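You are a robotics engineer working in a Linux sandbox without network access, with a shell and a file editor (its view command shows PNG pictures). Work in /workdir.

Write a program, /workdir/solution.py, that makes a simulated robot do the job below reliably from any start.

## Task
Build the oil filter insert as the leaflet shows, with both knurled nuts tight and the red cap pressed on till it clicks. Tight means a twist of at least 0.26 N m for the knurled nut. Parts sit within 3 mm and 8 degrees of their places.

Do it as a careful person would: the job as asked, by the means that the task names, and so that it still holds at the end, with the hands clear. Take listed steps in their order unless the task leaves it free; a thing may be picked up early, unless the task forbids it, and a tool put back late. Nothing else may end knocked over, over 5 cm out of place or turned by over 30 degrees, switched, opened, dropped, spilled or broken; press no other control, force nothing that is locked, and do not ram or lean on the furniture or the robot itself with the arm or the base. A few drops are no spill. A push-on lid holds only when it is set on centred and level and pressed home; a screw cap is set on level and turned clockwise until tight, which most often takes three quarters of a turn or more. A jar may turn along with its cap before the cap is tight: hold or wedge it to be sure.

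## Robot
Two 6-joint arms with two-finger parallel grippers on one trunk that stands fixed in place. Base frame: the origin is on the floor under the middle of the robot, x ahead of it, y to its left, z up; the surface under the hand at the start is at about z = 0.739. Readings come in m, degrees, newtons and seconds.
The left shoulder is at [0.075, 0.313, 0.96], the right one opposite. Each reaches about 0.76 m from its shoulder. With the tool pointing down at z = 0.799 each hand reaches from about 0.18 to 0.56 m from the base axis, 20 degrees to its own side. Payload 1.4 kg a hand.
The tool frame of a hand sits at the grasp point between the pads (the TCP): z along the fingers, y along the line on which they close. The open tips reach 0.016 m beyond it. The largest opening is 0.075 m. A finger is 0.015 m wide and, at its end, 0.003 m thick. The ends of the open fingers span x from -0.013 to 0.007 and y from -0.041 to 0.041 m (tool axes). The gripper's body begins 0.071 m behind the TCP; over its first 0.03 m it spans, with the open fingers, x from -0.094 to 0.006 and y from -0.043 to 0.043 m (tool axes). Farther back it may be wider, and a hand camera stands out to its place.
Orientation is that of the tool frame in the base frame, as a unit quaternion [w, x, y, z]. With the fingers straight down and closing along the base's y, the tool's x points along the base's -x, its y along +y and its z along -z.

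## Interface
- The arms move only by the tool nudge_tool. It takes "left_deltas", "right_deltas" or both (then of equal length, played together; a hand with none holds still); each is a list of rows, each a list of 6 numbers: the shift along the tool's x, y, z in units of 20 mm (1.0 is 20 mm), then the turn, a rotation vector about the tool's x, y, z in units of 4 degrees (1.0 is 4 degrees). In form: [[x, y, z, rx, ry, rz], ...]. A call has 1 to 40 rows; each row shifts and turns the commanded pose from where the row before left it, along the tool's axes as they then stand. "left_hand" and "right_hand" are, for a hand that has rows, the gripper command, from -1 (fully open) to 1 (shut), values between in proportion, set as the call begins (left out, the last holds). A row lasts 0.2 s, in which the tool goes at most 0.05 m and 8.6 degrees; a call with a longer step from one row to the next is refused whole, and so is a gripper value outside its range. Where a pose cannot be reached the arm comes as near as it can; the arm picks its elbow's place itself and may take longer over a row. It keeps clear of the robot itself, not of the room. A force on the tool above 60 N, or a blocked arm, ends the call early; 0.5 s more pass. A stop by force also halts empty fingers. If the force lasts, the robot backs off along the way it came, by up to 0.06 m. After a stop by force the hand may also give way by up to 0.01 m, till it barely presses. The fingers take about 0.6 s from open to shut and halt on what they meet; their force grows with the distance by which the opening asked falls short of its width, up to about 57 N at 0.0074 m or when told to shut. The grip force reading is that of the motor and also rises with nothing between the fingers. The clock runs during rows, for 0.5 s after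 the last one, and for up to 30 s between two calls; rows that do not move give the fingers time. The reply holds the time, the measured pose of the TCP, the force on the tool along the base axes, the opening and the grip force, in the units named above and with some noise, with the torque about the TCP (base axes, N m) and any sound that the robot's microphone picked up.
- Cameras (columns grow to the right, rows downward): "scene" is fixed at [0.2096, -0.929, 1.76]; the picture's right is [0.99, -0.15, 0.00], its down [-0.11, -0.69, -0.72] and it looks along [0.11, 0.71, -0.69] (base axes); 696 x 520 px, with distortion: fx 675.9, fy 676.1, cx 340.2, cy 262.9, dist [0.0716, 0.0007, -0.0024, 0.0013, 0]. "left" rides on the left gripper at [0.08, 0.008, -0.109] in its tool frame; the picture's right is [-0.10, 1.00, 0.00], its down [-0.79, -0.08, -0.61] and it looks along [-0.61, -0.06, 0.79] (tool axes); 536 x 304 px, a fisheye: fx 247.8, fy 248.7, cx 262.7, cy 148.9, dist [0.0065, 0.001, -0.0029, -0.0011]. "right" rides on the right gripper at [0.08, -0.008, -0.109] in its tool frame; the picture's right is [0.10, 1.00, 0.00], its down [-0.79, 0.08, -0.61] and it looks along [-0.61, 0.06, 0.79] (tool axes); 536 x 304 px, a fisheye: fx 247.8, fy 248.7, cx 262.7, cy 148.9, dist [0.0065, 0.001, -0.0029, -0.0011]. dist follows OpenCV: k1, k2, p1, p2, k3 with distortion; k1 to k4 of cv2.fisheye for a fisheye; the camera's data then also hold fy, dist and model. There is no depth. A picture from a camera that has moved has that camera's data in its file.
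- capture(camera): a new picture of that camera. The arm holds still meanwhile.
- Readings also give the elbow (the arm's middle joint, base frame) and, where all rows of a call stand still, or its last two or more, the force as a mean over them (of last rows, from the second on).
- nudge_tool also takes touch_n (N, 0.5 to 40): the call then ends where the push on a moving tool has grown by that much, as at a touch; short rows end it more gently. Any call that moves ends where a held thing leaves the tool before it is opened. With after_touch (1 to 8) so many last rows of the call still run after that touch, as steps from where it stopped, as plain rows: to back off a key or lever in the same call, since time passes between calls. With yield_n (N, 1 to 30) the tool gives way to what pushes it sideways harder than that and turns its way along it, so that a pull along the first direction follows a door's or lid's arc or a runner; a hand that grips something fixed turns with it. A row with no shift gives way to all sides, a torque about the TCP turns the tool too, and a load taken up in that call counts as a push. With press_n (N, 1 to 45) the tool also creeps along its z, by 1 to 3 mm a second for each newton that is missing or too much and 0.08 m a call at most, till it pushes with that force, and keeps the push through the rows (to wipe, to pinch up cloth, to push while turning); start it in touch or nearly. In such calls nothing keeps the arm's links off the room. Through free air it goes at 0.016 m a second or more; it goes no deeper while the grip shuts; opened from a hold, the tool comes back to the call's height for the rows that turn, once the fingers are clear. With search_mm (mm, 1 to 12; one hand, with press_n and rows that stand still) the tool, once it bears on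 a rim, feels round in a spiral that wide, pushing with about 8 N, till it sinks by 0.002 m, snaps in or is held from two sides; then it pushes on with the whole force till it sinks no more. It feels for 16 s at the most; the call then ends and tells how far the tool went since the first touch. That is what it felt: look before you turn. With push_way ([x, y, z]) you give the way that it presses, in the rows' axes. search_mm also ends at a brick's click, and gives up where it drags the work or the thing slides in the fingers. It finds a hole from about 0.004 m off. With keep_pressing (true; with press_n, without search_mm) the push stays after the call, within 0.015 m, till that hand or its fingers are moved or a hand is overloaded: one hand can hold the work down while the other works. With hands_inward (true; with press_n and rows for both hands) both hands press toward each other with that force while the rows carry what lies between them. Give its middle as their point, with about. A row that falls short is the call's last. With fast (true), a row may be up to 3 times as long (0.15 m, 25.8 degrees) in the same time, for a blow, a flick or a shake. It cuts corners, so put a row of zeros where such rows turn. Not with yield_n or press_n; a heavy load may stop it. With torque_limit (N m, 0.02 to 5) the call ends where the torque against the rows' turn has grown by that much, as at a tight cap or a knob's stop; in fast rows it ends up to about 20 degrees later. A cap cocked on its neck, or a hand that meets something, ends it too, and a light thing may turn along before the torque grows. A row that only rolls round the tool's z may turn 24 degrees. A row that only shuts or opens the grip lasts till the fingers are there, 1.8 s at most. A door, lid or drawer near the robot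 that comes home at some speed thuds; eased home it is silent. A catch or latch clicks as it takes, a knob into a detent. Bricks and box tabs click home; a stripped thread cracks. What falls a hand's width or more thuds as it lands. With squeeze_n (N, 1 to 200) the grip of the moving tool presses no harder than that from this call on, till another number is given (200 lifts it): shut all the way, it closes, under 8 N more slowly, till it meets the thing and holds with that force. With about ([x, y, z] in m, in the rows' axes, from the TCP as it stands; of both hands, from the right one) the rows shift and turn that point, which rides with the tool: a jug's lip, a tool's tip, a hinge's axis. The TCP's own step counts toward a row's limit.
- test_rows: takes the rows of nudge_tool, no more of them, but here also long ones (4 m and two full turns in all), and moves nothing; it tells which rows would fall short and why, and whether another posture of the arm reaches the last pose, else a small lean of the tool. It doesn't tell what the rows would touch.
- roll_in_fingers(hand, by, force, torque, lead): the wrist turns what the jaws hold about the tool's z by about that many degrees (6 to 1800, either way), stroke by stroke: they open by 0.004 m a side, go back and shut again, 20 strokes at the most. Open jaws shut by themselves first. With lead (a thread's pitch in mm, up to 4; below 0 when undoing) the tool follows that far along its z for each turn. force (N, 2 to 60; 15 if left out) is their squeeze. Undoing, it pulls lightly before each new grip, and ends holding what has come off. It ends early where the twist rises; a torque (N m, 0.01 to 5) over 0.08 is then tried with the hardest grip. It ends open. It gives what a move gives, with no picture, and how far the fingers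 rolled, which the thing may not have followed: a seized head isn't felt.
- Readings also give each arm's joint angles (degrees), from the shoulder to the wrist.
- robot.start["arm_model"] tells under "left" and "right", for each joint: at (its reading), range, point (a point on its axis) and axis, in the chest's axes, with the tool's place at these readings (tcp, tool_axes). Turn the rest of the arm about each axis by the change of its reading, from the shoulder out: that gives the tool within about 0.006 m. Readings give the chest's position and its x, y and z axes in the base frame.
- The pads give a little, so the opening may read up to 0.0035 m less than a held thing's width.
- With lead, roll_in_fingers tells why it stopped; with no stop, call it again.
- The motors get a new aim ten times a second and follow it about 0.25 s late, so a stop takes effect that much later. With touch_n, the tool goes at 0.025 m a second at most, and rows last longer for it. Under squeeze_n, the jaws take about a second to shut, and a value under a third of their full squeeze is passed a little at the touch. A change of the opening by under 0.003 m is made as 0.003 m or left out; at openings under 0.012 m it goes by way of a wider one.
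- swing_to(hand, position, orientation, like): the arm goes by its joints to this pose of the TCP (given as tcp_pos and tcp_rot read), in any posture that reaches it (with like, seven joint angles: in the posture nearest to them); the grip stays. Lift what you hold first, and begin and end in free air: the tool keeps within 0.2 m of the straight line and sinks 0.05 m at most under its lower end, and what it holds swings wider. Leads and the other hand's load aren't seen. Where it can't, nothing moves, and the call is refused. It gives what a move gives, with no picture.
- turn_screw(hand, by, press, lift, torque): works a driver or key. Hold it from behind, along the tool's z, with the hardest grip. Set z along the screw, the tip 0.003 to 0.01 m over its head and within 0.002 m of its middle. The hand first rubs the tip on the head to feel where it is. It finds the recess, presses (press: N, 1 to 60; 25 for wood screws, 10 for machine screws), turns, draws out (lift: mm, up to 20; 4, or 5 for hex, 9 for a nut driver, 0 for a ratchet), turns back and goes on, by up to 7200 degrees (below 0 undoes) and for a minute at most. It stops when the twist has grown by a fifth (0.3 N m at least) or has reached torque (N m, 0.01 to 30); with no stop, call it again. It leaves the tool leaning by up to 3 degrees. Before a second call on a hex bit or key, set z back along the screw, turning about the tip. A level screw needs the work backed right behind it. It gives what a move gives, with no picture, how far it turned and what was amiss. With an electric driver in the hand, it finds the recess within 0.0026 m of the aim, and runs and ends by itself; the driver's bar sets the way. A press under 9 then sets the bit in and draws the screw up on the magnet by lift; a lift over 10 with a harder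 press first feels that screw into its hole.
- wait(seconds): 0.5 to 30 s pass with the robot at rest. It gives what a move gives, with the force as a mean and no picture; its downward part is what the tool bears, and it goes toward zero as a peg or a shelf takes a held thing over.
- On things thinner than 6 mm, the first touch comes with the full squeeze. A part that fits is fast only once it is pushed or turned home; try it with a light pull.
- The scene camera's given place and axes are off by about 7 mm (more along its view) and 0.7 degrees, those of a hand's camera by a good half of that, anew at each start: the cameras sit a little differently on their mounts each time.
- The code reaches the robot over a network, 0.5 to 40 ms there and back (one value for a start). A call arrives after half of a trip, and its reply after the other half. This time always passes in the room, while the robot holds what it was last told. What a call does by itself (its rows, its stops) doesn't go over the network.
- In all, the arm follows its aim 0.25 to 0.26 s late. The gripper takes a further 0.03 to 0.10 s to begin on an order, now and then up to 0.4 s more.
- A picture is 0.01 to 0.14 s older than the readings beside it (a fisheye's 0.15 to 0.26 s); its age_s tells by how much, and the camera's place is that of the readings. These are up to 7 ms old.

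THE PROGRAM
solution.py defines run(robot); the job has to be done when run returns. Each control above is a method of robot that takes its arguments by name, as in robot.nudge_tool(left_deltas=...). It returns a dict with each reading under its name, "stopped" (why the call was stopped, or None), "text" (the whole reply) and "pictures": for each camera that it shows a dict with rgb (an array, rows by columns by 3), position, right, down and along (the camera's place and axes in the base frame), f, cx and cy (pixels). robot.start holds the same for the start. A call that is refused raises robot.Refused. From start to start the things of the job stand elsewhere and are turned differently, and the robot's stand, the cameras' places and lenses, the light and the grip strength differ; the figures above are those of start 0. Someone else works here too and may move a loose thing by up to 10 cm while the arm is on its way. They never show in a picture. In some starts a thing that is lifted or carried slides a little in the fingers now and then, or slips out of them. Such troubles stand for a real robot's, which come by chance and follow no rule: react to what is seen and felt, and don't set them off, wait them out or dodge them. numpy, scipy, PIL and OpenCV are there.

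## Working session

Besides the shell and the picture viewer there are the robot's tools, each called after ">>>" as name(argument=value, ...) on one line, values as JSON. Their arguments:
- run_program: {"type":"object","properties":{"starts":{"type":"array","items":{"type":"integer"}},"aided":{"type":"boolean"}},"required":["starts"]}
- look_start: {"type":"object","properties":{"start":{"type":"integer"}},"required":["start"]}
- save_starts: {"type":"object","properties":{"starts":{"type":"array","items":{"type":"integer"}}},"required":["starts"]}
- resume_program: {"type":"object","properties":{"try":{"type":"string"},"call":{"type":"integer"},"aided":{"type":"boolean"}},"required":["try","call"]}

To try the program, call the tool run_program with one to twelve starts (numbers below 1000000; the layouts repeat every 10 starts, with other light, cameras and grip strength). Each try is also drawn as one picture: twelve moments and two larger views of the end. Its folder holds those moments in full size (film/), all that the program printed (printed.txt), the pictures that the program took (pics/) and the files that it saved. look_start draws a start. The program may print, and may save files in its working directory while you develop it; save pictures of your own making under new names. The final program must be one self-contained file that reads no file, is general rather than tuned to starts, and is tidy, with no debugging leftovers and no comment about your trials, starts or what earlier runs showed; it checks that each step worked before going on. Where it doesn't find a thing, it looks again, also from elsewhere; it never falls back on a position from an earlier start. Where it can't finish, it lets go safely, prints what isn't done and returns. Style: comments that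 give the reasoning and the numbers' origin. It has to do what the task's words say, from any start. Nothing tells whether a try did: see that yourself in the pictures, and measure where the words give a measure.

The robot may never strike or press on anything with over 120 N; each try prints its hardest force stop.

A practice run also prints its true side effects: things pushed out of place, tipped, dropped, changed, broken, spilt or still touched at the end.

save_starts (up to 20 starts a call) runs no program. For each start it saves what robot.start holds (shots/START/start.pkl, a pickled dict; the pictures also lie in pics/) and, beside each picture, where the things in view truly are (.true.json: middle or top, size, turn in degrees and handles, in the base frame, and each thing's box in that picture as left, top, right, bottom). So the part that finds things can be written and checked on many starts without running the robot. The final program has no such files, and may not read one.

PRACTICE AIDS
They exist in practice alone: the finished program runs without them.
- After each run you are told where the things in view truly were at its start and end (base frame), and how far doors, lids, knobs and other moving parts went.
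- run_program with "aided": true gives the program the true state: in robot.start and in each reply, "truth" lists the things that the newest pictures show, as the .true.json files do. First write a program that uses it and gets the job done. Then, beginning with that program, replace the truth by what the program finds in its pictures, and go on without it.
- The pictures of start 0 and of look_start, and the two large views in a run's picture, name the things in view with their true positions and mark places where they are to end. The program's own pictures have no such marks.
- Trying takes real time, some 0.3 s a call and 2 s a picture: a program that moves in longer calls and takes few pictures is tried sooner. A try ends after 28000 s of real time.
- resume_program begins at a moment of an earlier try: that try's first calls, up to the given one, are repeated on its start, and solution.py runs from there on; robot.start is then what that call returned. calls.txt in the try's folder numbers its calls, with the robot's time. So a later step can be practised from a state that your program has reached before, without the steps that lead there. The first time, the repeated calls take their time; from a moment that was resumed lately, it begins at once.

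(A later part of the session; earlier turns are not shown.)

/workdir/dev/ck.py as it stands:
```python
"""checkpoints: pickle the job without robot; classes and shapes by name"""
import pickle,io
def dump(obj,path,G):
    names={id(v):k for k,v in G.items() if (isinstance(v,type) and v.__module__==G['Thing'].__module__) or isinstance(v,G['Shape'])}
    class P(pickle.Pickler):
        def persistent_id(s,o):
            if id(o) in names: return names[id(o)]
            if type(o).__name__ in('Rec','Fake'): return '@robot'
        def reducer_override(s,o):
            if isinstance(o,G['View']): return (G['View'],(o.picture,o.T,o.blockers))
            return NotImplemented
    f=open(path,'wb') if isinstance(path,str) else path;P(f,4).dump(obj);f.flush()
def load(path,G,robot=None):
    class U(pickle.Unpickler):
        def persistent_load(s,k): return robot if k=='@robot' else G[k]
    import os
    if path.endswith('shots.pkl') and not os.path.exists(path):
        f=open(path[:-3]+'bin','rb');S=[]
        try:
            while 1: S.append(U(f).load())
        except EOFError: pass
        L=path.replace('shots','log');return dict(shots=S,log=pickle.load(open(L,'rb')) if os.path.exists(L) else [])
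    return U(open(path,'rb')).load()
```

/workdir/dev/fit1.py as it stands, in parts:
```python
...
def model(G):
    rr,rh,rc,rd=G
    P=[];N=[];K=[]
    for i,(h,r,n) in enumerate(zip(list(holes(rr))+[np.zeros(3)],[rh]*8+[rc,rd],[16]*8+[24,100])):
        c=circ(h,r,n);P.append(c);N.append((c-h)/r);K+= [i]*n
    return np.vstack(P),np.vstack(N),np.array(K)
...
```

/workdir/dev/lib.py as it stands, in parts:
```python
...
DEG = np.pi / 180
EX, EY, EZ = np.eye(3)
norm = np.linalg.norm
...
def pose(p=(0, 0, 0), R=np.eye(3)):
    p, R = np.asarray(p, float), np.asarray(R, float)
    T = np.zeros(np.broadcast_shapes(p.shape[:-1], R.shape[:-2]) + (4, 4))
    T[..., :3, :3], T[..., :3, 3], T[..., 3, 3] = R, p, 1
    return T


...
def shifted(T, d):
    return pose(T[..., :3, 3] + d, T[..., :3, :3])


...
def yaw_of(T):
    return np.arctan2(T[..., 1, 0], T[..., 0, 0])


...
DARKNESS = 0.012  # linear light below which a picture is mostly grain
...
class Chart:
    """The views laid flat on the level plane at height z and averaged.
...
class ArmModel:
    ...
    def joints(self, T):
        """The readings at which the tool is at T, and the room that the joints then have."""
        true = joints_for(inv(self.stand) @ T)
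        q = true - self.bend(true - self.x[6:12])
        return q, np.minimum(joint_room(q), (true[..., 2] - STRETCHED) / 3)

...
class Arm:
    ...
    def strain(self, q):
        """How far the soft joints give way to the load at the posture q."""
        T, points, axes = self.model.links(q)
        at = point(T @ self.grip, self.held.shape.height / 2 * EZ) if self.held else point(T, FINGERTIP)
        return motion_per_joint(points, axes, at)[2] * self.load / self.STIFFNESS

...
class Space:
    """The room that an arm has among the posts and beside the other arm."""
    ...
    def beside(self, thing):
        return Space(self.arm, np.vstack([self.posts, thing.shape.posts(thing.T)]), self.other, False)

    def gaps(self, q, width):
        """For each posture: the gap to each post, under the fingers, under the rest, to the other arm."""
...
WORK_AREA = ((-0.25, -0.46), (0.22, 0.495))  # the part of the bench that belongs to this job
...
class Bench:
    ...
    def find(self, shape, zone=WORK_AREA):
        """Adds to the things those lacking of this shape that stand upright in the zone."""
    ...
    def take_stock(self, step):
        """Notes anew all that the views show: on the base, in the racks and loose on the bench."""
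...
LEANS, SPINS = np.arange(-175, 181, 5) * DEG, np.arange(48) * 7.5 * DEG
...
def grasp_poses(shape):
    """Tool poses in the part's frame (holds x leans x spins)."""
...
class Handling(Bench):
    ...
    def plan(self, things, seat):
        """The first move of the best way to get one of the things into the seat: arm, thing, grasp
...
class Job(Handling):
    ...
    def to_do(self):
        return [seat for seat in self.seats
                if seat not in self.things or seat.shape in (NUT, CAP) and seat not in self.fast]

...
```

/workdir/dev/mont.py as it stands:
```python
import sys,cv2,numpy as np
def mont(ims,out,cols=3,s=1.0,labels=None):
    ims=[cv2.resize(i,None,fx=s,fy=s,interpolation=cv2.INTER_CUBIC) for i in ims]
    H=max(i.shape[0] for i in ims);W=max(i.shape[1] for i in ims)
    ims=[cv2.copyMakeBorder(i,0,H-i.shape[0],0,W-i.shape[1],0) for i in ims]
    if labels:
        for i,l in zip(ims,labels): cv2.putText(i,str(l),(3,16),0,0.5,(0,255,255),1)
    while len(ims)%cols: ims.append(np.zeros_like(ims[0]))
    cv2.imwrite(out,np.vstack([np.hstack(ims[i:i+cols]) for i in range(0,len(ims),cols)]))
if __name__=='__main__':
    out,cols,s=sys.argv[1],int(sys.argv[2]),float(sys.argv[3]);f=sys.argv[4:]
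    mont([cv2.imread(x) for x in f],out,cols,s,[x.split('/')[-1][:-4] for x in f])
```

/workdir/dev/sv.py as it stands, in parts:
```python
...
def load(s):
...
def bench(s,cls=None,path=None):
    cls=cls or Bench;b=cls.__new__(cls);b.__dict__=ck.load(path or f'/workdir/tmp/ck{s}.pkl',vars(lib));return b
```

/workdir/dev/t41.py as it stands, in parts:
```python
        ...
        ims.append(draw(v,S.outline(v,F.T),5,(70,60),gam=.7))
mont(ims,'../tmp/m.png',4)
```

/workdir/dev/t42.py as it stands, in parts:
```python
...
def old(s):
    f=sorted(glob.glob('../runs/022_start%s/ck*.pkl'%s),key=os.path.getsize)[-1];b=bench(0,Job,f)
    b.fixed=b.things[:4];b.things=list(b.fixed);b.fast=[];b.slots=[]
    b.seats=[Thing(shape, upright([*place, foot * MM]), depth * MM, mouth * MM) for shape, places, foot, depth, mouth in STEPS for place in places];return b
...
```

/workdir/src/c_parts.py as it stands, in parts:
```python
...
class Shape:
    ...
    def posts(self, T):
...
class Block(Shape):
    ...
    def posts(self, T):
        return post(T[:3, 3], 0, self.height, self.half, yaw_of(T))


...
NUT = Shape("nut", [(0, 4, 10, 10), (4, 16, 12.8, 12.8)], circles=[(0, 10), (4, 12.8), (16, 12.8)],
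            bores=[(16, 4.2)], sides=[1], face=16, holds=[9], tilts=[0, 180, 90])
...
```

>>> run_program(starts=[28,0], aided=true)

```text
start 28: the program ran to its end; ended at 2095 s after 1030 calls; force stops 0; side effects: none; picture: runs/032_start28/film.png
truly, at the start (base frame, m): filter candle middle [0.413, 0.223, 0.81], turned -73.0 degrees; filter candle middle [0.467, 0.239, 0.81], turned -73.0 degrees; filter candle middle [0.429, 0.169, 0.81], turned -73.0 degrees; filter candle middle [0.483, 0.185, 0.81], turned -73.0 degrees; filter candle middle [0.418, -0.134, 0.81], turned -87.0 degrees; filter candle middle [0.473, -0.13, 0.81], turned -87.0 degrees; filter candle middle [0.421, -0.189, 0.81], turned -87.0 degrees; filter candle middle [0.477, -0.186, 0.81], turned -87.0 degrees; distance tube middle [0.525, 0.437, 0.821], turned -58.0 degrees; distance tube middle [0.587, 0.338, 0.821], turned -58.0 degrees; bronze bush middle [0.427, 0.379, 0.753], turned 179.0 degrees; drive shaft middle [0.556, 0.388, 0.825], turned -58.0 degrees; top plate middle [0.53, -0.344, 0.749], turned -73.0 degrees; gear wheel middle [0.339, -0.216, 0.745], turned 96.0 degrees; retaining cap middle [0.321, 0.046, 0.746], turned 51.0 degrees; knurled nut middle [0.345, -0.008, 0.746], turned 63.0 degrees
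truly, at the end (base frame, m): filter candle middle [0.452, -0.014, 0.826], turned -123.0 degrees; filter candle middle [0.547, 0.048, 0.826], turned -93.0 degrees; filter candle middle [0.454, 0.023, 0.826], turned -158.0 degrees; filter candle middle [0.477, 0.053, 0.826], turned -53.0 degrees; filter candle middle [0.568, 0.017, 0.826], turned -88.0 degrees; filter candle middle [0.566, -0.019, 0.826], turned -48.0 degrees; filter candle middle [0.472, -0.044, 0.826], turned -108.0 degrees; filter candle middle [0.542, -0.048, 0.826], turned -73.0 degrees; distance tube middle [0.513, 0.061, 0.829], turned -134.0 degrees; distance tube middle [0.507, -0.058, 0.829], turned -93.0 degrees; bronze bush middle [0.51, 0.002, 0.776], turned 138.0 degrees; drive shaft middle [0.51, 0.001, 0.845], turned -91.0 degrees; top plate middle [0.51, 0.002, 0.89], turned -93.0 degrees; gear wheel middle [0.51, 0.001, 0.908], turned 86.0 degrees; retaining cap middle [0.51, 0.001, 0.923], turned 36.0 degrees; knurled nut middle [0.513, 0.062, 0.893], turned 83.0 degrees
Looking again, since the cap did not click.
The oil filter insert is built.

start 0: the program ran to its end; ended at 2513 s after 1173 calls; force stops 0; side effects: none; picture: runs/032_start0/film.png
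truly, at the start (base frame, m): filter candle middle [0.41, 0.287, 0.811], turned -86.0 degrees; filter candle middle [0.465, 0.291, 0.811], turned -86.0 degrees; filter candle middle [0.414, 0.231, 0.811], turned -86.0 degrees; filter candle middle [0.47, 0.235, 0.811], turned -86.0 degrees; filter candle middle [0.38, -0.123, 0.811], turned -89.0 degrees; filter candle middle [0.436, -0.122, 0.811], turned -89.0 degrees; filter candle middle [0.381, -0.179, 0.811], turned -89.0 degrees; filter candle middle [0.437, -0.178, 0.811], turned -89.0 degrees; distance tube middle [0.312, 0.464, 0.821], turned -84.0 degrees; distance tube middle [0.324, 0.348, 0.821], turned -84.0 degrees; bronze bush middle [0.312, 0.239, 0.754], turned -147.0 degrees; drive shaft middle [0.318, 0.406, 0.826], turned -84.0 degrees; top plate middle [0.48, -0.3, 0.75], turned -93.0 degrees; gear wheel middle [0.312, 0.013, 0.746], turned 176.0 degrees; retaining cap middle [0.409, 0.397, 0.747], turned -70.0 degrees; knurled nut middle [0.315, -0.076, 0.747], turned -8.0 degrees
truly, at the end (base frame, m): filter candle middle [0.505, 0.102, 0.827], turned -121.0 degrees; filter candle middle [0.435, 0.097, 0.827], turned -71.0 degrees; filter candle middle [0.529, 0.074, 0.827], turned -94.0 degrees; filter candle middle [0.443, 0.0, 0.827], turned -99.0 degrees; filter candle middle [0.533, 0.037, 0.827], turned -41.0 degrees; filter candle middle [0.513, 0.006, 0.827], turned -81.0 degrees; filter candle middle [0.419, 0.028, 0.827], turned -86.0 degrees; filter candle middle [0.416, 0.066, 0.827], turned -53.0 degrees; distance tube middle [0.479, -0.009, 0.829], turned -136.0 degrees; drive shaft middle [0.474, 0.052, 0.846], turned -175.0 degrees; top plate middle [0.474, 0.052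, 0.891], turned -86.0 degrees; gear wheel middle [0.312, 0.013, 0.746], turned 176.0 degrees; retaining cap middle [0.409, 0.397, 0.747], turned -70.0 degrees; knurled nut middle [0.469, 0.111, 0.894], turned 20.0 degrees; knurled nut middle [0.709, -0.109, 0.747], turned 145.0 degrees; shaft holder middle [0.318, 0.406, 0.767], turned -84.0 degrees
Looking again, since the nut is not where it should be.
Looking again, since no hand can bring a nut to its place.
Looking again, since no hand can bring a nut to its place.
Looking again, since no hand can bring a nut to its place.
Looking again, since no loose nut is to be seen.
Looking again, since no loose nut is to be seen.
Looking again, since no hand can bring a nut to its place.
Looking again, since no hand can bring a nut to its place.
Giving up: too many attempts at the nut.
Not done: nut, gear, cap.
```

```bash
cd /workdir; cat runs/032_start28/log.txt | cut -c1-1500
```

```text
109 stock 34 slot cand -0.3,0.2,0.4 84 slot cand -0.5,0.4,0.9 85 slot cand -0.6,0.1,0.7 85 slot cand -0.3,0.1,0.8 81 slot cand -0.3,-0.9,1.0 86 slot cand -0.3,-0.6,0.9 85 slot cand 0.1,-0.8,0.9 87 slot cand 0.2,-0.7,0.9 91 slot shaf 0.1,-0.0,-0.2 77 slot tube 0.1,-0.1,0.4 85 slot tube 0.1,0.3,0.3 86 lacking []
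109 bush l 20/23  seen -1.0,-0.0,1.0 71 at 0.7,-0.2,0.0 grip 0.4,-0.1,-1.2 79  grip 0.2,0.1,-0.5 83 B hover 0.1,1.5,18.5 caught 0.5,0.8,17.1 end -0.8,0.4,16.3 grip 0.0,-0.2,-0.2 82 B hover -0.3,-0.2,19.4 end -0.1,-0.5,0.3 askew 0.10 seen -1.0,0.4,-0.2 79
150 shaft l 25/92  seen -0.8,-1.4,-0.2 84 at 0.4,-1.2,0.5 grip 0.1,-0.0,-0.2 78  grip 0.0,0.0,0.0 80  grip -0.1,-0.1,-0.1 69 B hover -0.5,1.0,27.7 end -0.1,-1.0,0.1 askew 0.02 seen -0.2,-1.3,-0.5 79
181 candl l 35/78  seen -0.4,1.2,0.6 84 at 0.3,-0.4,0.4 grip 1.1,-0.5,-0.6 68 B grip 0.0,0.1,0.1 73 B hover -0.5,0.2,18.7 end -0.5,-0.4,-0.3 askew 0.26 seen -0.3,0.0,-0.1 81
208 candl r 35/78  seen -0.0,0.4,0.4 88 at 1.0,0.5,0.5 grip -0.1,0.4,0.2 76 B grip -0.2,0.1,0.0 68 B hover -1.3,-0.9,17.8 end 0.4,1.2,-0.2 askew 0.29 askew 0.26 seen 0.7,0.4,-0.2 83
237 candl l 30/98  seen -0.9,-0.7,0.8 87 at 0.3,0.3,0.3 grip -0.3,-0.2,-0.6 83 B grip -0.3,-0.0,0.4 79  hover 0.6,1.0,19.3 end -0.3,-0.2,-0.5 askew 0.32 askew 0.19 seen -0.8,-0.2,-0.0 85
266 candl r 25/98  seen -0.4,1.1,0.3 81 at -0.2,-0.5,-0.7 grip -1.0,0.5,-0.1 80 B grip -0.5,0.1,0.5 81 B hover -0.1,-0.2,17.7 end -0.0,0.2,0.1 askew 0.23 seen -0.2,-0.3,-0.0 85
294 candl l 15/78  seen -1.0,-0.9,0.7 89 at 0.1,-0.4,-0.7 grip 0.1,-0.3,-0.8 83 B grip 0.0,0.2,-0.2 66 B hover 0.2,1.3,17.8 end -0.2,1.7,0.6 askew 0.37 askew 0.30 askew 0.05 seen 0.3,1.3,0.1 71
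324 candl r 15/78  seen -0.1,0.7,0.5 84 at 0.4,0.4,0.1 grip 0.3,0.2,-0.8 79 B grip -0.5,0.2,0.2 66 B hover -0.9,-0.8,17.3 end 0.1,0.3,1.0 askew 0.25 seen 0.5,-0.1,0.1 77
352 candl l 15/78  seen -0.5,-0.9,0.8 86 at -0.4,0.6,0.1 grip 0.6,-0.4,-0.7 76 B grip -0.1,0.0,-0.3 81  hover -1.7,0.2,17.3 end -0.1,-0.8,0.8 askew 0.29 askew 0.23 seen -0.1,-1.0,-0.1 91
382 candl l 20/98  seen -0.7,-0.6,0.7 87 at -0.1,0.3,-0.1 grip 0.4,-0.6,-0.9 83 B grip 0.3,0.0,-0.4 74  hover 0.8,-0.7,18.5 end -0.1,0.4,0.6 askew 0.16 seen -0.2,0.1,-0.2 77
409 tube l 45/70  seen -1.8,-1.2,0.5 81 at 0.4,0.6,0.1 grip -0.1,-0.7,-0.6 92  grip 0.1,-0.2,-0.1 89  hover -0.5,0.3,123.9 end 0.1,0.3,0.5 askew 0.11 seen -0.5,-0.2,0.3 87
442 tube l 45/83  seen -2.3,-0.9,0.0 83 at 0.5,0.3,0.3 grip 0.2,-0.6,-0.9 90  grip 0.1,0.1,0.0 88  hover 0.0,0.1,126.0 caught 1.3,0.4,69.1 caught 1.6,-0.1,60.4 end 2.6,-0.3,0.3 askew 0.26 seen -1.0,0.7,0.1 77
532 stock 16 seat top  0.2,-0.3,-5.4 39 seat tube 0.3,-0.2,-0.3 78 seat tube 0.4,-1.2,-0.8 88 seat cand -0.1,0.2,-0.0 83 seat cand 0.1,-0.4,0.2 83 seat cand -0.3,0.3,0.9 86 seat cand -0.1,0.2,-0.2 76 seat cand -0.8,-0.8,0.2 83 seat cand 0.0,-0.2,0.2 80 seat cand 0.1,0.4,0.0 85 seat cand -0.8,-0.7,0.9 80 seat shaf -0.1,-1.4,-0.5 79 lacking []
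532 top p r 30/15  seen -0.2,0.8,0.7 89 at 0.3,-0.3,-0.3 grip -0.3,0.5,0.0 91  grip 0.0,-0.0,-0.0 90  grip 0.0,0.0,-0.0 89  hover 0.6,-0.4,40.0 end 0.3,-0.2,1.5 askew 0.31 seen 0.1,-0.5,0.3 78
565 nut l 25/9  seen 0.3,0.0,0.4 80 at -1.1,0.8,-1.5 grip 0.1,-0.4,-0.9 81  grip -0.8,0.0,1.0 82  hover -0.8,-1.1,10.6 end 0.6,-0.6,0.8 askew 0.31 seen -0.2,-0.1,0.7 80
596 stroke left 25 38 -90
  turns 5.98 662 0.22 101/92 0.23 100/91 0.41 98/90 0.43 96/88 0.39 94/88 0.33 92/87 0.18 89/87 0.26 87/87
  turns 6.01 683 0.26 -143/87 0.40 -144/86 0.37 -146/86 0.35 -148/86 0.29 -150/86 0.25 -153/86 0.21 -155/86 0.21 -157/86
  turns 6.04 704 0.26 -143/85 0.41 -144/85 0.37 -146/85 0.38 -148/85 0.33 -151/85 0.25 -153/85 0.26 -155/85 0.20 -157/85
  turns 6.07 725 0.32 -143/84 0.43 -144/84 0.41 -146/84 0.41 -148/84 0.36 -150/83 0.35 -153/83 0.31 -155/83 0.24 -157/83
  turns 6.09 746 0.28 -143/83 0.48 -144/83 0.46 -146/83
756 nut r 20/9  seen -0.6,0.0,-0.0 67 at 1.1,0.3,0.9 grip -0.3,0.5,0.4 72  grip 0.2,-0.0,-0.3 85  hover 0.8,-0.4,13.3 caught -0.7,-0.2,2.0 caught -0.4,-0.4,1.8 caught -0.4,-0.1,1.8 end -0.6,-0.3,2.0 askew 0.13 seen -0.4,0.3,0.9 90
799 stroke right 25 96 -36
  turns 5.99 865 0.22 -131/83,179 0.23 -132/83,178 0.31 -134/83,178 0.33 -136/83,176 0.36 -137/83,175 0.41 -139/83,174 0.46 -141/83,173 0.52 -143/83,172
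885 gear r 30/8  seen 1.4,1.0,0.2 93 at -0.7,-0.6,0.2 grip 0.2,0.5,-0.1 91  grip -0.3,0.0,0.4 88  hover -0.1,-0.1,14.1 end 0.3,0.5,0.5 askew 0.22 seen 0.2,-0.5,-0.2 89
912 cap r 30/8  seen 0.3,0.3,0.3 95 at 0.1,-0.2,0.1 grip -0.1,0.5,0.1 87  grip -0.1,0.1,0.0 94  hover 0.6,-0.8,9.2 end 0.8,0.8,0.7 askew 0.11 seen 0.1,-0.1,0.2 87
938 press right 30 seen 0.3,-0.5,0.2 87 3 -1.3,-0.7,-0.2  5 -1.5,-0.8,-0.9  7 -1.7,-1.0,-1.5  9 -2.0,-1.2,-2.1  11 -2.2,-1.1,-2.7  13 -3.9,-2.2,-4.0  15 -4.1,-2.4,-4.8  17 -4.7,-2.8,-5.4  TROUBLE 956 the cap did not click
1006 stock 16 seat cap -0.2,-0.4,0.8 92 seat nut -0.1,-0.1,1.7 90 seat nut -0.1,0.2,1.9 86 seat cand 0.6,-0.2,-0.5 82 seat cand -0.3,-0.2,1.0 80 seat cand -0.8,-0.3,0.9 68 seat cand 0.4,0.4,0.0 80 seat cand -0.2,0.3,-0.8 66 seat cand 1.1,-1.1,-0.9 71 seat cand -0.3,0.2,-0.3 65 seat cand -0.4,-0.5,0.2 73 lacking []
1006 press right 30 seen -0.2,-0.8,0.2 90 3 -0.7,0.8,-0.2  5 -0.8,1.0,-0.9  7 -1.0,0.8,-1.4  9 -1.3,0.6,-2.2  11 -1.6,0.3,-2.8  13 -2.3,0.0,-3.6  15 -3.2,-0.3,-4.7  17 -4.0,-0.7,-5.7  19 -3.1,-0.3,-6.9 snap 21 -3.9,-0.9,-8.6 snap 23 -4.7,-1.1,-9.9 snap
```

```bash
cd /workdir; cat runs/032_start0/log.txt | cut -c1-900
```

```text
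109 stock 34 slot cand -0.3,0.1,0.3 86 slot cand -0.6,0.2,0.9 85 slot cand -0.4,0.4,0.6 87 slot cand -0.2,0.3,0.5 88 slot cand -0.8,0.2,0.6 87 slot cand -0.4,-0.4,0.4 88 slot cand -0.3,0.1,0.5 84 slot cand -0.6,-0.4,0.5 87 slot shaf -0.4,0.5,-0.7 78 slot tube -0.2,0.4,-0.1 88 slot tube -0.2,2.0,-1.0 85 lacking []
109 bush l 15/23  seen 0.7,-0.6,0.9 75 at 0.4,-0.4,0.6 grip -0.3,-0.4,-0.1 79 B grip -0.2,-0.0,0.0 75 B hover -0.3,0.1,19.9 end 0.5,-0.3,0.2 askew 0.38 seen 0.2,-0.6,0.3 87
137 shaft l 25/92  seen 0.1,0.3,0.5 86 at -1.0,0.1,-0.1 grip -0.3,-0.6,-0.4 84  grip -0.0,0.1,-0.3 76 B hover -1.4,0.1,27.9 end 1.0,0.0,0.9 askew 0.26 askew 0.17 seen 1.0,1.0,-0.1 73
168 candl l 20/78  seen -0.2,-0.7,0.5 86 at 0.8,0.7,-0.1 grip 0.4,-0.9,-0.8 83 B grip -0.5,-0.1,0.2 77 B hover 0.8,-0.5,19.5 end 0.0,0.6,0.2 askew 0.14 seen 0.1,1.0,0.2 82
195 candl l 30/98  seen 0.5,1.4,0.4 89 at 0.1,-0.3,1.5 grip -0.2,-1.2,-0.3 77 B grip -0.0,-0.3,0.0 84  hover 0.8,-0.5,19.6 end 1.1,0.8,-0.0 askew 0.21 seen 0.5,0.8,0.1 73
222 candl l 15/98  seen -0.4,0.1,0.6 88 at -0.3,0.4,-0.2 grip 0.1,-0.9,-0.4 82 B grip 0.5,0.1,-0.5 77 B hover 0.6,0.0,17.9 end -0.8,0.6,0.7 askew 0.23 seen -0.5,0.0,0.1 84
248 candl r 30/98  seen -0.3,1.0,0.5 87 at 0.6,0.4,1.0 grip -0.3,-0.0,-0.4 82 B grip -0.3,0.4,0.5 73  hover -0.1,-0.1,18.5 end 0.7,0.9,-0.3 askew 0.07 seen 0.3,-0.0,-0.2 83
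276 candl l 15/78  seen -0.4,0.7,0.6 87 at -0.0,0.8,0.1 grip 0.4,-1.3,-0.6 82 B grip -0.4,0.8,0.3 73 B hover -0.1,0.1,17.8 end -0.4,0.2,0.3 askew 0.16 seen -0.1,-0.6,0.2 75
304 candl l 15/78  seen -0.3,0.4,0.6 86 at 2.1,-0.1,0.6 grip 0.7,-0.7,-0.6 83 B grip -1.0,0.2,0.2 77  hover 0.3,-0.1,18.7 end 1.1,0.3,0.3 askew 0.22 seen 0.2,0.1,0.3 72
331 candl r 20/78  seen -0.5,1.1,0.3 86 at 0.7,0.2,0.4 grip 0.1,0.6,-0.7 73 B grip 0.1,-0.1,-0.2 75 B hover 0.5,-0.4,18.6 end 0.0,-0.4,0.6 askew 0.07 seen 0.5,-0.1,0.4 82
359 candl r 15/98  seen -0.4,0.6,0.7 89 at 0.5,0.6,0.8 grip 0.0,-0.2,-0.5 86 B grip -0.7,0.4,-0.0 77 B hover 0.1,0.4,18.7 end 0.0,-0.8,0.7 askew 0.13 seen 0.3,-0.6,0.2 81
386 tube l 20/83  seen -0.1,1.0,0.4 84 at -0.7,-0.1,-0.9 grip 0.1,-1.0,-0.5 84  grip -0.1,-0.2,0.4 79  hover -0.1,-0.1,124.5 end 1.0,-0.3,-0.5 askew 0.24 seen 0.9,-0.2,-0.3 81
421 tube l 35/83  seen 1.3,0.8,0.1 81 at -0.3,-0.7,-0.2 grip 0.5,-1.0,-1.5 86  grip -0.0,-0.3,0.1 88  hover 0.1,-0.4,128.4 end 2.0,-0.6,-0.3 askew 0.38 askew 0.10 seen 0.3,0.6,0.2 82
505 stock 16 seat top  0.9,0.6,-7.1 39 seat tube 0.6,0.1,-1.3 81 seat tube 0.4,0.4,0.9 84 seat cand -0.5,-1.0,1.0 87 seat cand 0.9,0.2,-0.2 88 seat cand -0.3,-0.9,0.4 88 seat cand -0.2,0.1,-0.1 89 seat cand 0.9,-0.2,-0.6 78 seat cand 0.2,0.3,-0.1 83 seat cand 0.7,0.2,0.0 88 seat cand 0.4,0.3,-0.5 85 seat shaf 1.2,0.6,-1.1 75 lacking []
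505 top p r 35/15  seen 0.5,0.7,-0.1 90 at 0.5,-0.6,0.1 grip -0.0,0.4,-0.1 91  grip 0.0,0.0,0.0 87  hover -0.9,1.3,37.2 end 1.1,0.5,0.9 askew 0.78 seen 0.5,0.4,0.1 74
536 nut l 15/9  seen 0.5,0.9,0.7 81 at -1.0,1.2,-1.3 grip -0.1,-0.7,0.1 76  grip 0.0,-0.0,-0.1 83  hover -0.2,0.5,13.4 end 0.1,0.1,1.4 askew 0.19 seen 0.5,-0.0,0.8 82
567 stroke left 5 36 -96
  turns 5.99 633 0.14 165/28 0.20 163/28 0.21 162/28 0.24 160/27 0.25 158/26 0.30 156/25 0.31 155/24 0.36 153/23
  turns 6.02 654 0.21 -145/23 0.33 -146/23 0.43 -148/22 0.43 -150/22 0.46 -151/20
668 nut r 30/9  seen -6.1,-1.4,-0.0 14 TROUBLE 672 the nut is not where it should be
722 stock 16 seat nut 1.0,-0.3,-4.9 24 seat nut 0.1,0.5,1.6 85 seat top  0.4,0.7,0.1 82 lacking []
 TROUBLE 722 no hand can bring a nut to its place
772 stock 16 seat nut 0.5,-0.6,-5.5 26 seat nut 0.3,0.0,1.1 91 seat top  0.7,0.3,-0.4 80 lacking []
 TROUBLE 772 no hand can bring a nut to its place
822 stock 16 seat nut 0.3,-0.5,-5.5 31 seat nut 0.3,0.0,1.2 89 seat top  0.4,0.4,0.3 81 lacking []
 TROUBLE 822 no hand can bring a nut to its place
872 stock 16 seat nut -0.3,0.2,-4.4 24 seat nut -0.6,-0.3,2.1 79 seat top  0.1,0.0,0.2 81 lacking ['nut']
922 stock 32 seat nut -1.0,-0.7,-2.7 20 seat nut -0.3,-0.1,1.8 85 seat top  0.0,0.2,0.4 81 lacking ['nut']
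 TROUBLE 922 no loose nut is to be seen
972 stock 16 seat nut 1.2,-0.8,-6.3 33 seat nut 0.3,0.0,1.3 85 seat top  0.7,0.3,-0.2 81 lacking ['nut']
1022 stock 32 seat nut -0.2,-0.3,-4.6 32 seat nut 0.3,0.2,1.1 90 seat top  0.8,0.6,-0.5 82 lacking ['nut']
 TROUBLE 1022 no loose nut is to be seen
1072 stock 16 seat nut 0.5,-0.4,-5.1 25 seat nut -0.2,0.1,1.6 78 seat top  0.3,0.5,-0.1 74 lacking []
 TROUBLE 1072 no hand can bring a nut to its place
1122 stock 16 seat nut 2.2,-2.5,-9.1 26 seat nut 0.2,0.5,1.4 81 seat top  0.6,0.7,0.1 74 lacking []
 TROUBLE 1122 no hand can bring a nut to its place
1172 stock 16 seat nut 0.5,-1.0,-5.4 29 seat nut 0.3,0.1,1.5 93 seat top  0.5,0.3,0.2 78 lacking []
```

View /workdir/runs/032_start0/film.png

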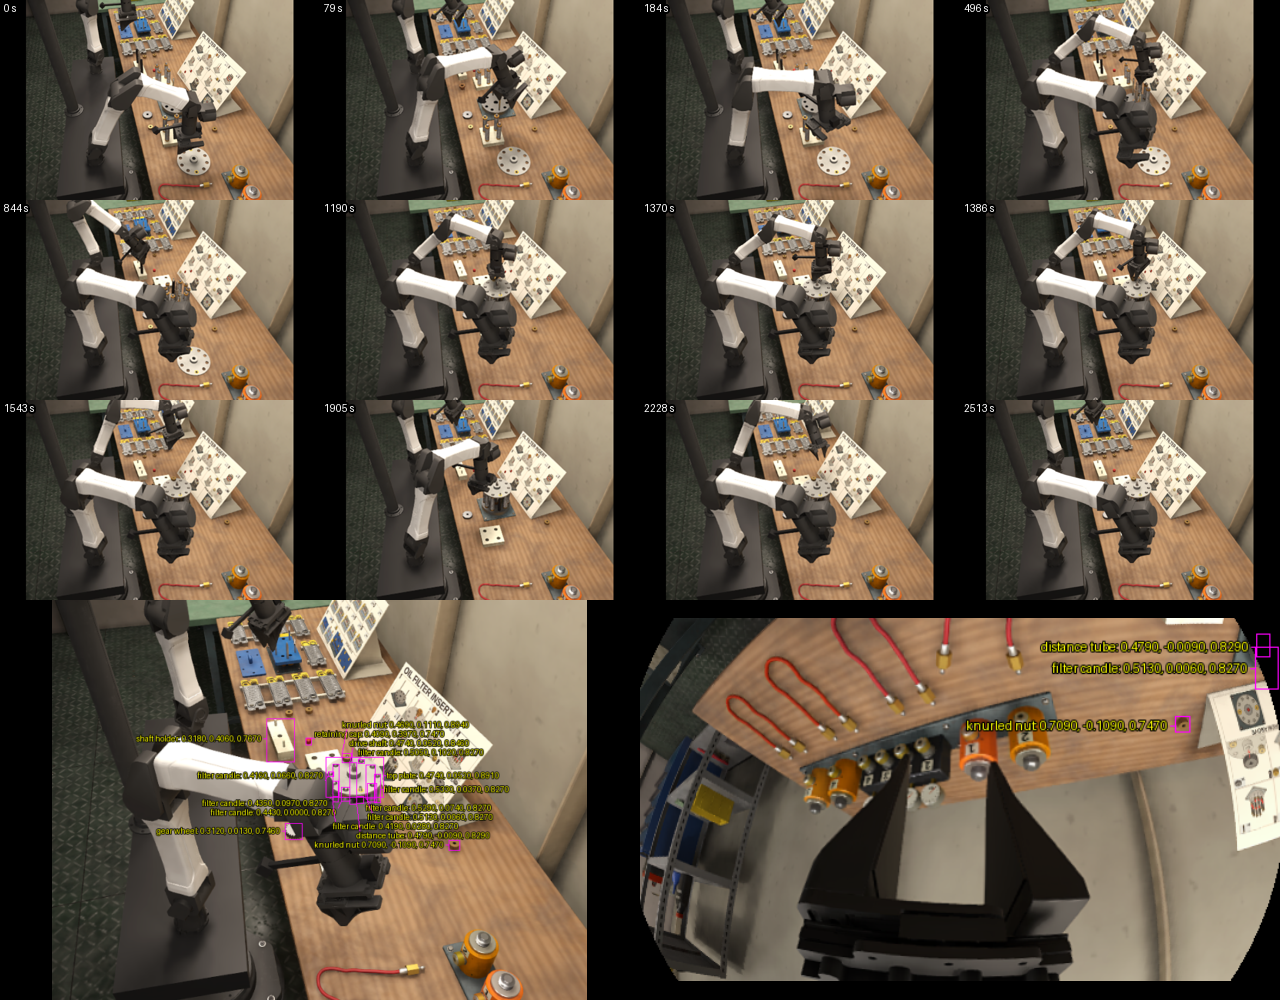

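```bash
cd /workdir/dev && cat > t44.py <<'E'
from sv import *
import sys,glob
lib.note=lambda *a:None;lib.say=lambda *a,**k:None
d=ck.load('../runs/032_start0/shots.pkl',vars(lib));last=None
for n,k,a,r in d['log']:
    for t in r.get('truth') or []:
        if 'knurled' in t['name'] and t['centre'][0]>.55 and k=='capture':
            if t['centre']!=last: print(ln if last else 0,n,t['centre'])
            last=t['centre'];ln=n
b=bench(0,Job,'../runs/032_start0/st722.pkl');b.take_stock(NUT)
nut=[t for t in b.things if t.shape is NUT and t not in b.seats][0];print(nut.place)
arm=b.arms[1];print(arm.model.stand[:3,3],arm.model.x[6:12]/DEG, norm((nut.place-arm.model.stand[:3,3])[:2]))
G=grasp_poses(NUT)[0];sp=Space(arm,b.posts(arm,[nut])).beside(nut)
for i,l in enumerate(LEANS):
    if 25*DEG<l<75*DEG:
        q,room=arm.model.joints(nut.T@G[i]);j=room.argmax();g=sp.gaps(q[j:j+1],.038)[0]
        print(round(l/DEG),round(SPINS[j]/DEG),'room',room[j]/DEG,'q',q[j]/DEG,'gaps',g[:-3].min()*1e3,g[-3:]*1e3)
E
python t44.py
```

```text
0 19 [0.631, -0.142, 0.747]
664 672 [0.709, -0.109, 0.747]
[0.12 0.24 0.  ]
[-0.44 -0.32  0.22] [-0.92 -0.35  0.27 -1.63 -1.43  0.33] 0.796014416572015
30 300 room -2.862940292703646 q [ 52.44  87.31  13.41  90.52 119.42 109.99] gaps -65.48639825374248 [-10.58  48.15  40.  ]
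35 142 room -2.8632872564543606 q [  44.46   87.69   13.41   88.92   57.   -105.68] gaps -70.97614293078556 [-8.8 37.4 40. ]
40 308 room -2.8630489877964296 q [ 54.59  88.1   13.41  89.94 129.86 105.72] gaps -55.69553279876708 [-6.56 26.66 40.  ]
45 135 room -2.8637988702404598 q [  42.38   88.67   13.41   86.4    46.5  -100.53] gaps -65.88296686530809 [-3.92 15.93 40.  ]
50 135 room -2.8633211977125543 q [  41.46   89.36   13.41   88.16   41.74 -102.94] gaps -61.821394697094256 [-0.76  5.46 40.  ]
55 135 room -2.8627535629824132 q [  40.6    90.15   13.41   90.43   37.06 -105.87] gaps -61.83470344027443 [ 2.98 -4.59 40.  ]
60 128 room -2.864647226402821 q [ 39.68  90.85  13.41  81.22  31.15 -95.16] gaps -68.05975484848022 [  6.05 -15.38  40.  ]
65 128 room -2.864170020496939 q [ 38.94  91.77  13.41  82.91  26.26 -97.82] gaps -72.37866270542145 [ 10.23 -25.01  40.  ]
70 128 room -2.863526771762416 q [  38.27   92.78   13.41   85.64   21.43 -101.52] gaps -76.87421637773514 [ 14.98 -33.91  40.  ]
```

```bash
cd /workdir/dev && cat > t44.py <<'E'
from sv import *
import sys,glob
lib.note=lambda *a:None;lib.say=lambda *a,**k:None
b=bench(0,Job,'../runs/032_start0/st722.pkl');b.take_stock(NUT)
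nut=[t for t in b.things if t.shape is NUT and t not in b.seats][0];print(nut.place*1e3);b.things.remove(nut)
C=Chart(b.views,(-.27,-.5),(.33,.55),.016)
im=(np.clip(np.exp(C.colour)-DARKNESS,0,1)**(1/2.2)*255).astype(np.uint8)[::-1,::-1,::-1]
cv2.imwrite('../tmp/m.png',cv2.resize(im,None,fx=1.3,fy=1.3))
b.find(NUT,((.1,-.3),(.3,-.1)));nut=b.things[-1];print(nut.place*1e3,b.fences)
arm=b.arms[1];print(arm.model.stand[:3,3],arm.model.x[6:12]/DEG, norm((nut.place-arm.model.stand[:3,3])[:2]))
G=grasp_poses(NUT)[0];sp=Space(arm,b.posts(arm,[nut])).beside(nut)
for i,l in enumerate(LEANS):
    if 25*DEG<l<75*DEG:
        q,room=arm.model.joints(nut.T@G[i]);j=(room-.001*abs(q[:,5])).argmax();g=sp.gaps(q[j:j+1],.038)[0]
        rs=np.arange(.4,.8,.002);T=pose(arm.model.stand[:3,3]*[1,1,0]+rs[:,None]*EX)@G[i,0]
        ok=np.minimum(arm.model.joints(T)[1],arm.model.joints(shifted(T,.008*EZ))[1])>0
        print(round(l/DEG),round(SPINS[j]/DEG),'room %.1f'%(room[j]/DEG),'q',q[j]/DEG,'gaps %.1f'%(g[:-3].min()*1e3),g[-3:]*1e3,'reach',rs[ok].max().round(3))
try: print(b.plan([nut],b.to_do()[0]))
except Trouble as e: print(e)
E
python t44.py
```

```text
[124.44 235.19   0.08]
[ 223.02 -176.72    0.  ] [[ 0.33  0.11  0.14  0.2   0.21  0.    0.04]
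 [ 0.34  0.11  0.14  0.2   0.21  0.    0.09]
 [ 0.36  0.11  0.14  0.2   0.21  0.    0.13]
 [ 0.38  0.12  0.14  0.2   0.21  0.    0.17]
 [ 0.4   0.12  0.14  0.2   0.21  0.    0.21]
 [ 0.42  0.12  0.14  0.2   0.21  0.    0.26]
 [ 0.44  0.12  0.14  0.2   0.21  0.    0.3 ]
 [ 0.   -0.74  0.    0.25  0.3   0.    0.04]
 [ 0.31 -0.74  0.    0.25  0.3   0.    0.15]
 [ 0.    0.8   0.    0.25  0.3   0.    0.04]
 [ 0.31  0.8   0.    0.25  0.3   0.    0.15]]
[-0.44 -0.32  0.22] [-0.92 -0.35  0.27 -1.63 -1.43  0.33] 0.6827706893799865
30 15 room -2.9 q [16.65 87.24 13.38 50.64 89.8  -2.77] gaps 10.7 [-0.41 58.33 40.  ] reach 0.62
35 15 room -2.9 q [16.58 87.99 13.38 44.86 89.56 -2.67] gaps 10.0 [ 1.09 47.31 40.  ] reach 0.64
40 15 room -2.9 q [16.51 89.   13.37 38.84 89.32 -2.55] gaps 9.0 [ 2.09 35.32 40.  ] reach 0.66
45 15 room -2.9 q [16.45 90.29 13.37 32.54 89.08 -2.41] gaps 6.1 [ 2.39 22.25 40.  ] reach 0.678
50 15 room 6.5 q [16.38 78.08 41.62 11.51 88.86 -2.24] gaps 6.2 [ 2.3   8.54 40.  ] reach 0.696
55 15 room 10.4 q [16.31 74.26 53.28 -1.33 88.65 -2.05] gaps 6.2 [ 2.22 -5.33 40.  ] reach 0.712
60 15 room 13.1 q [ 16.25  72.54  61.22 -12.54  88.45  -1.83] gaps 6.2 [  2.14 -19.28  40.  ] reach 0.726
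65 15 room 15.0 q [ 16.19  72.15  66.94 -22.87  88.28  -1.59] gaps 6.2 [  2.04 -33.19  40.  ] reach 0.736
70 15 room 16.3 q [ 16.13  72.82  70.96 -32.55  88.13  -1.33] gaps 6.2 [  1.93 -46.96  40.  ] reach 0.746
(<lib.Arm object at 0x7f62ad672e90>, <lib.Thing object at 0x7f62ad6d6580>, (np.int64(0), np.int64(45), np.int64(2)), <lib.Thing object at 0x7f62ad01d5a0>)
```

View /workdir/tmp/m.png

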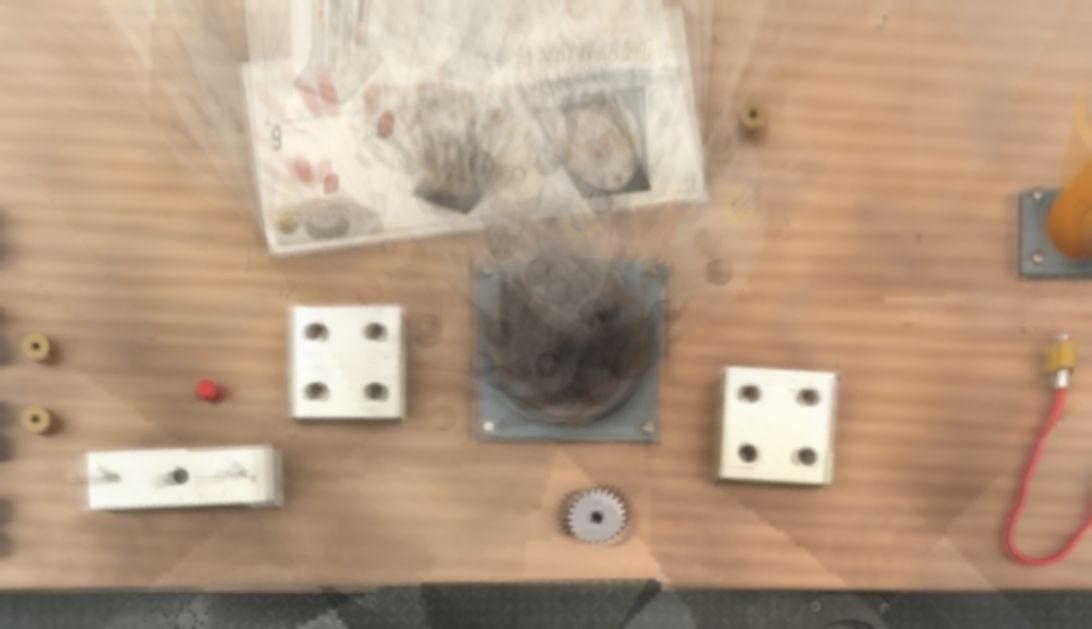

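```bash
cd /workdir
cd dev && cat > t45.py <<'E'
from t42 import *
ims=[]
for s in range(10,20):
    b=old(s)
    C=Chart(b.views,(-.3,-.62),(.36,.68),.012)
    im=(np.clip(np.exp(C.colour)-DARKNESS,0,1)**(1/2.2)*255).astype(np.uint8)[::-1,::-1,::-1].copy()
    px=lambda p:tuple(int(x) for x in (np.array(im.shape[:2])-1-(np.array(p[:2])-C.corner)/C.STEP)[::-1])
    cv2.rectangle(im,px(WORK_AREA[0]),px(WORK_AREA[1]),(0,255,0),1)
    for a in b.arms: cv2.circle(im,px(a.model.stand[:3,3]),int(.7/C.STEP),(255,0,0),1)
    ims.append(cv2.resize(im,None,fx=.62,fy=.62,interpolation=cv2.INTER_AREA))
    m=(b.arms[0].model.stand[:3,3]+b.arms[1].model.stand[:3,3])/2
    print(s,(m*1e3).round(),round(yaw_of(b.arms[0].model.stand)/DEG,1))
mont(ims,'../tmp/m.png',2,labels=list(range(10,20)))
E
python t45.py
```

```text
10 [-425.  -22.  221.] -3.4
11 [-522.  -38.  225.] 3.6
12 [-507.  -51.  224.] -0.4
13 [-418. -109.  226.] -2.7
14 [-422.  -26.  224.] 2.9
15 [-471.  -44.  221.] 2.5
16 [-510.   -6.  221.] 1.6
17 [-470.  -44.  216.] -4.5
18 [-451.  -26.  221.] 2.1
19 [-493.   87.  219.] -3.4
```

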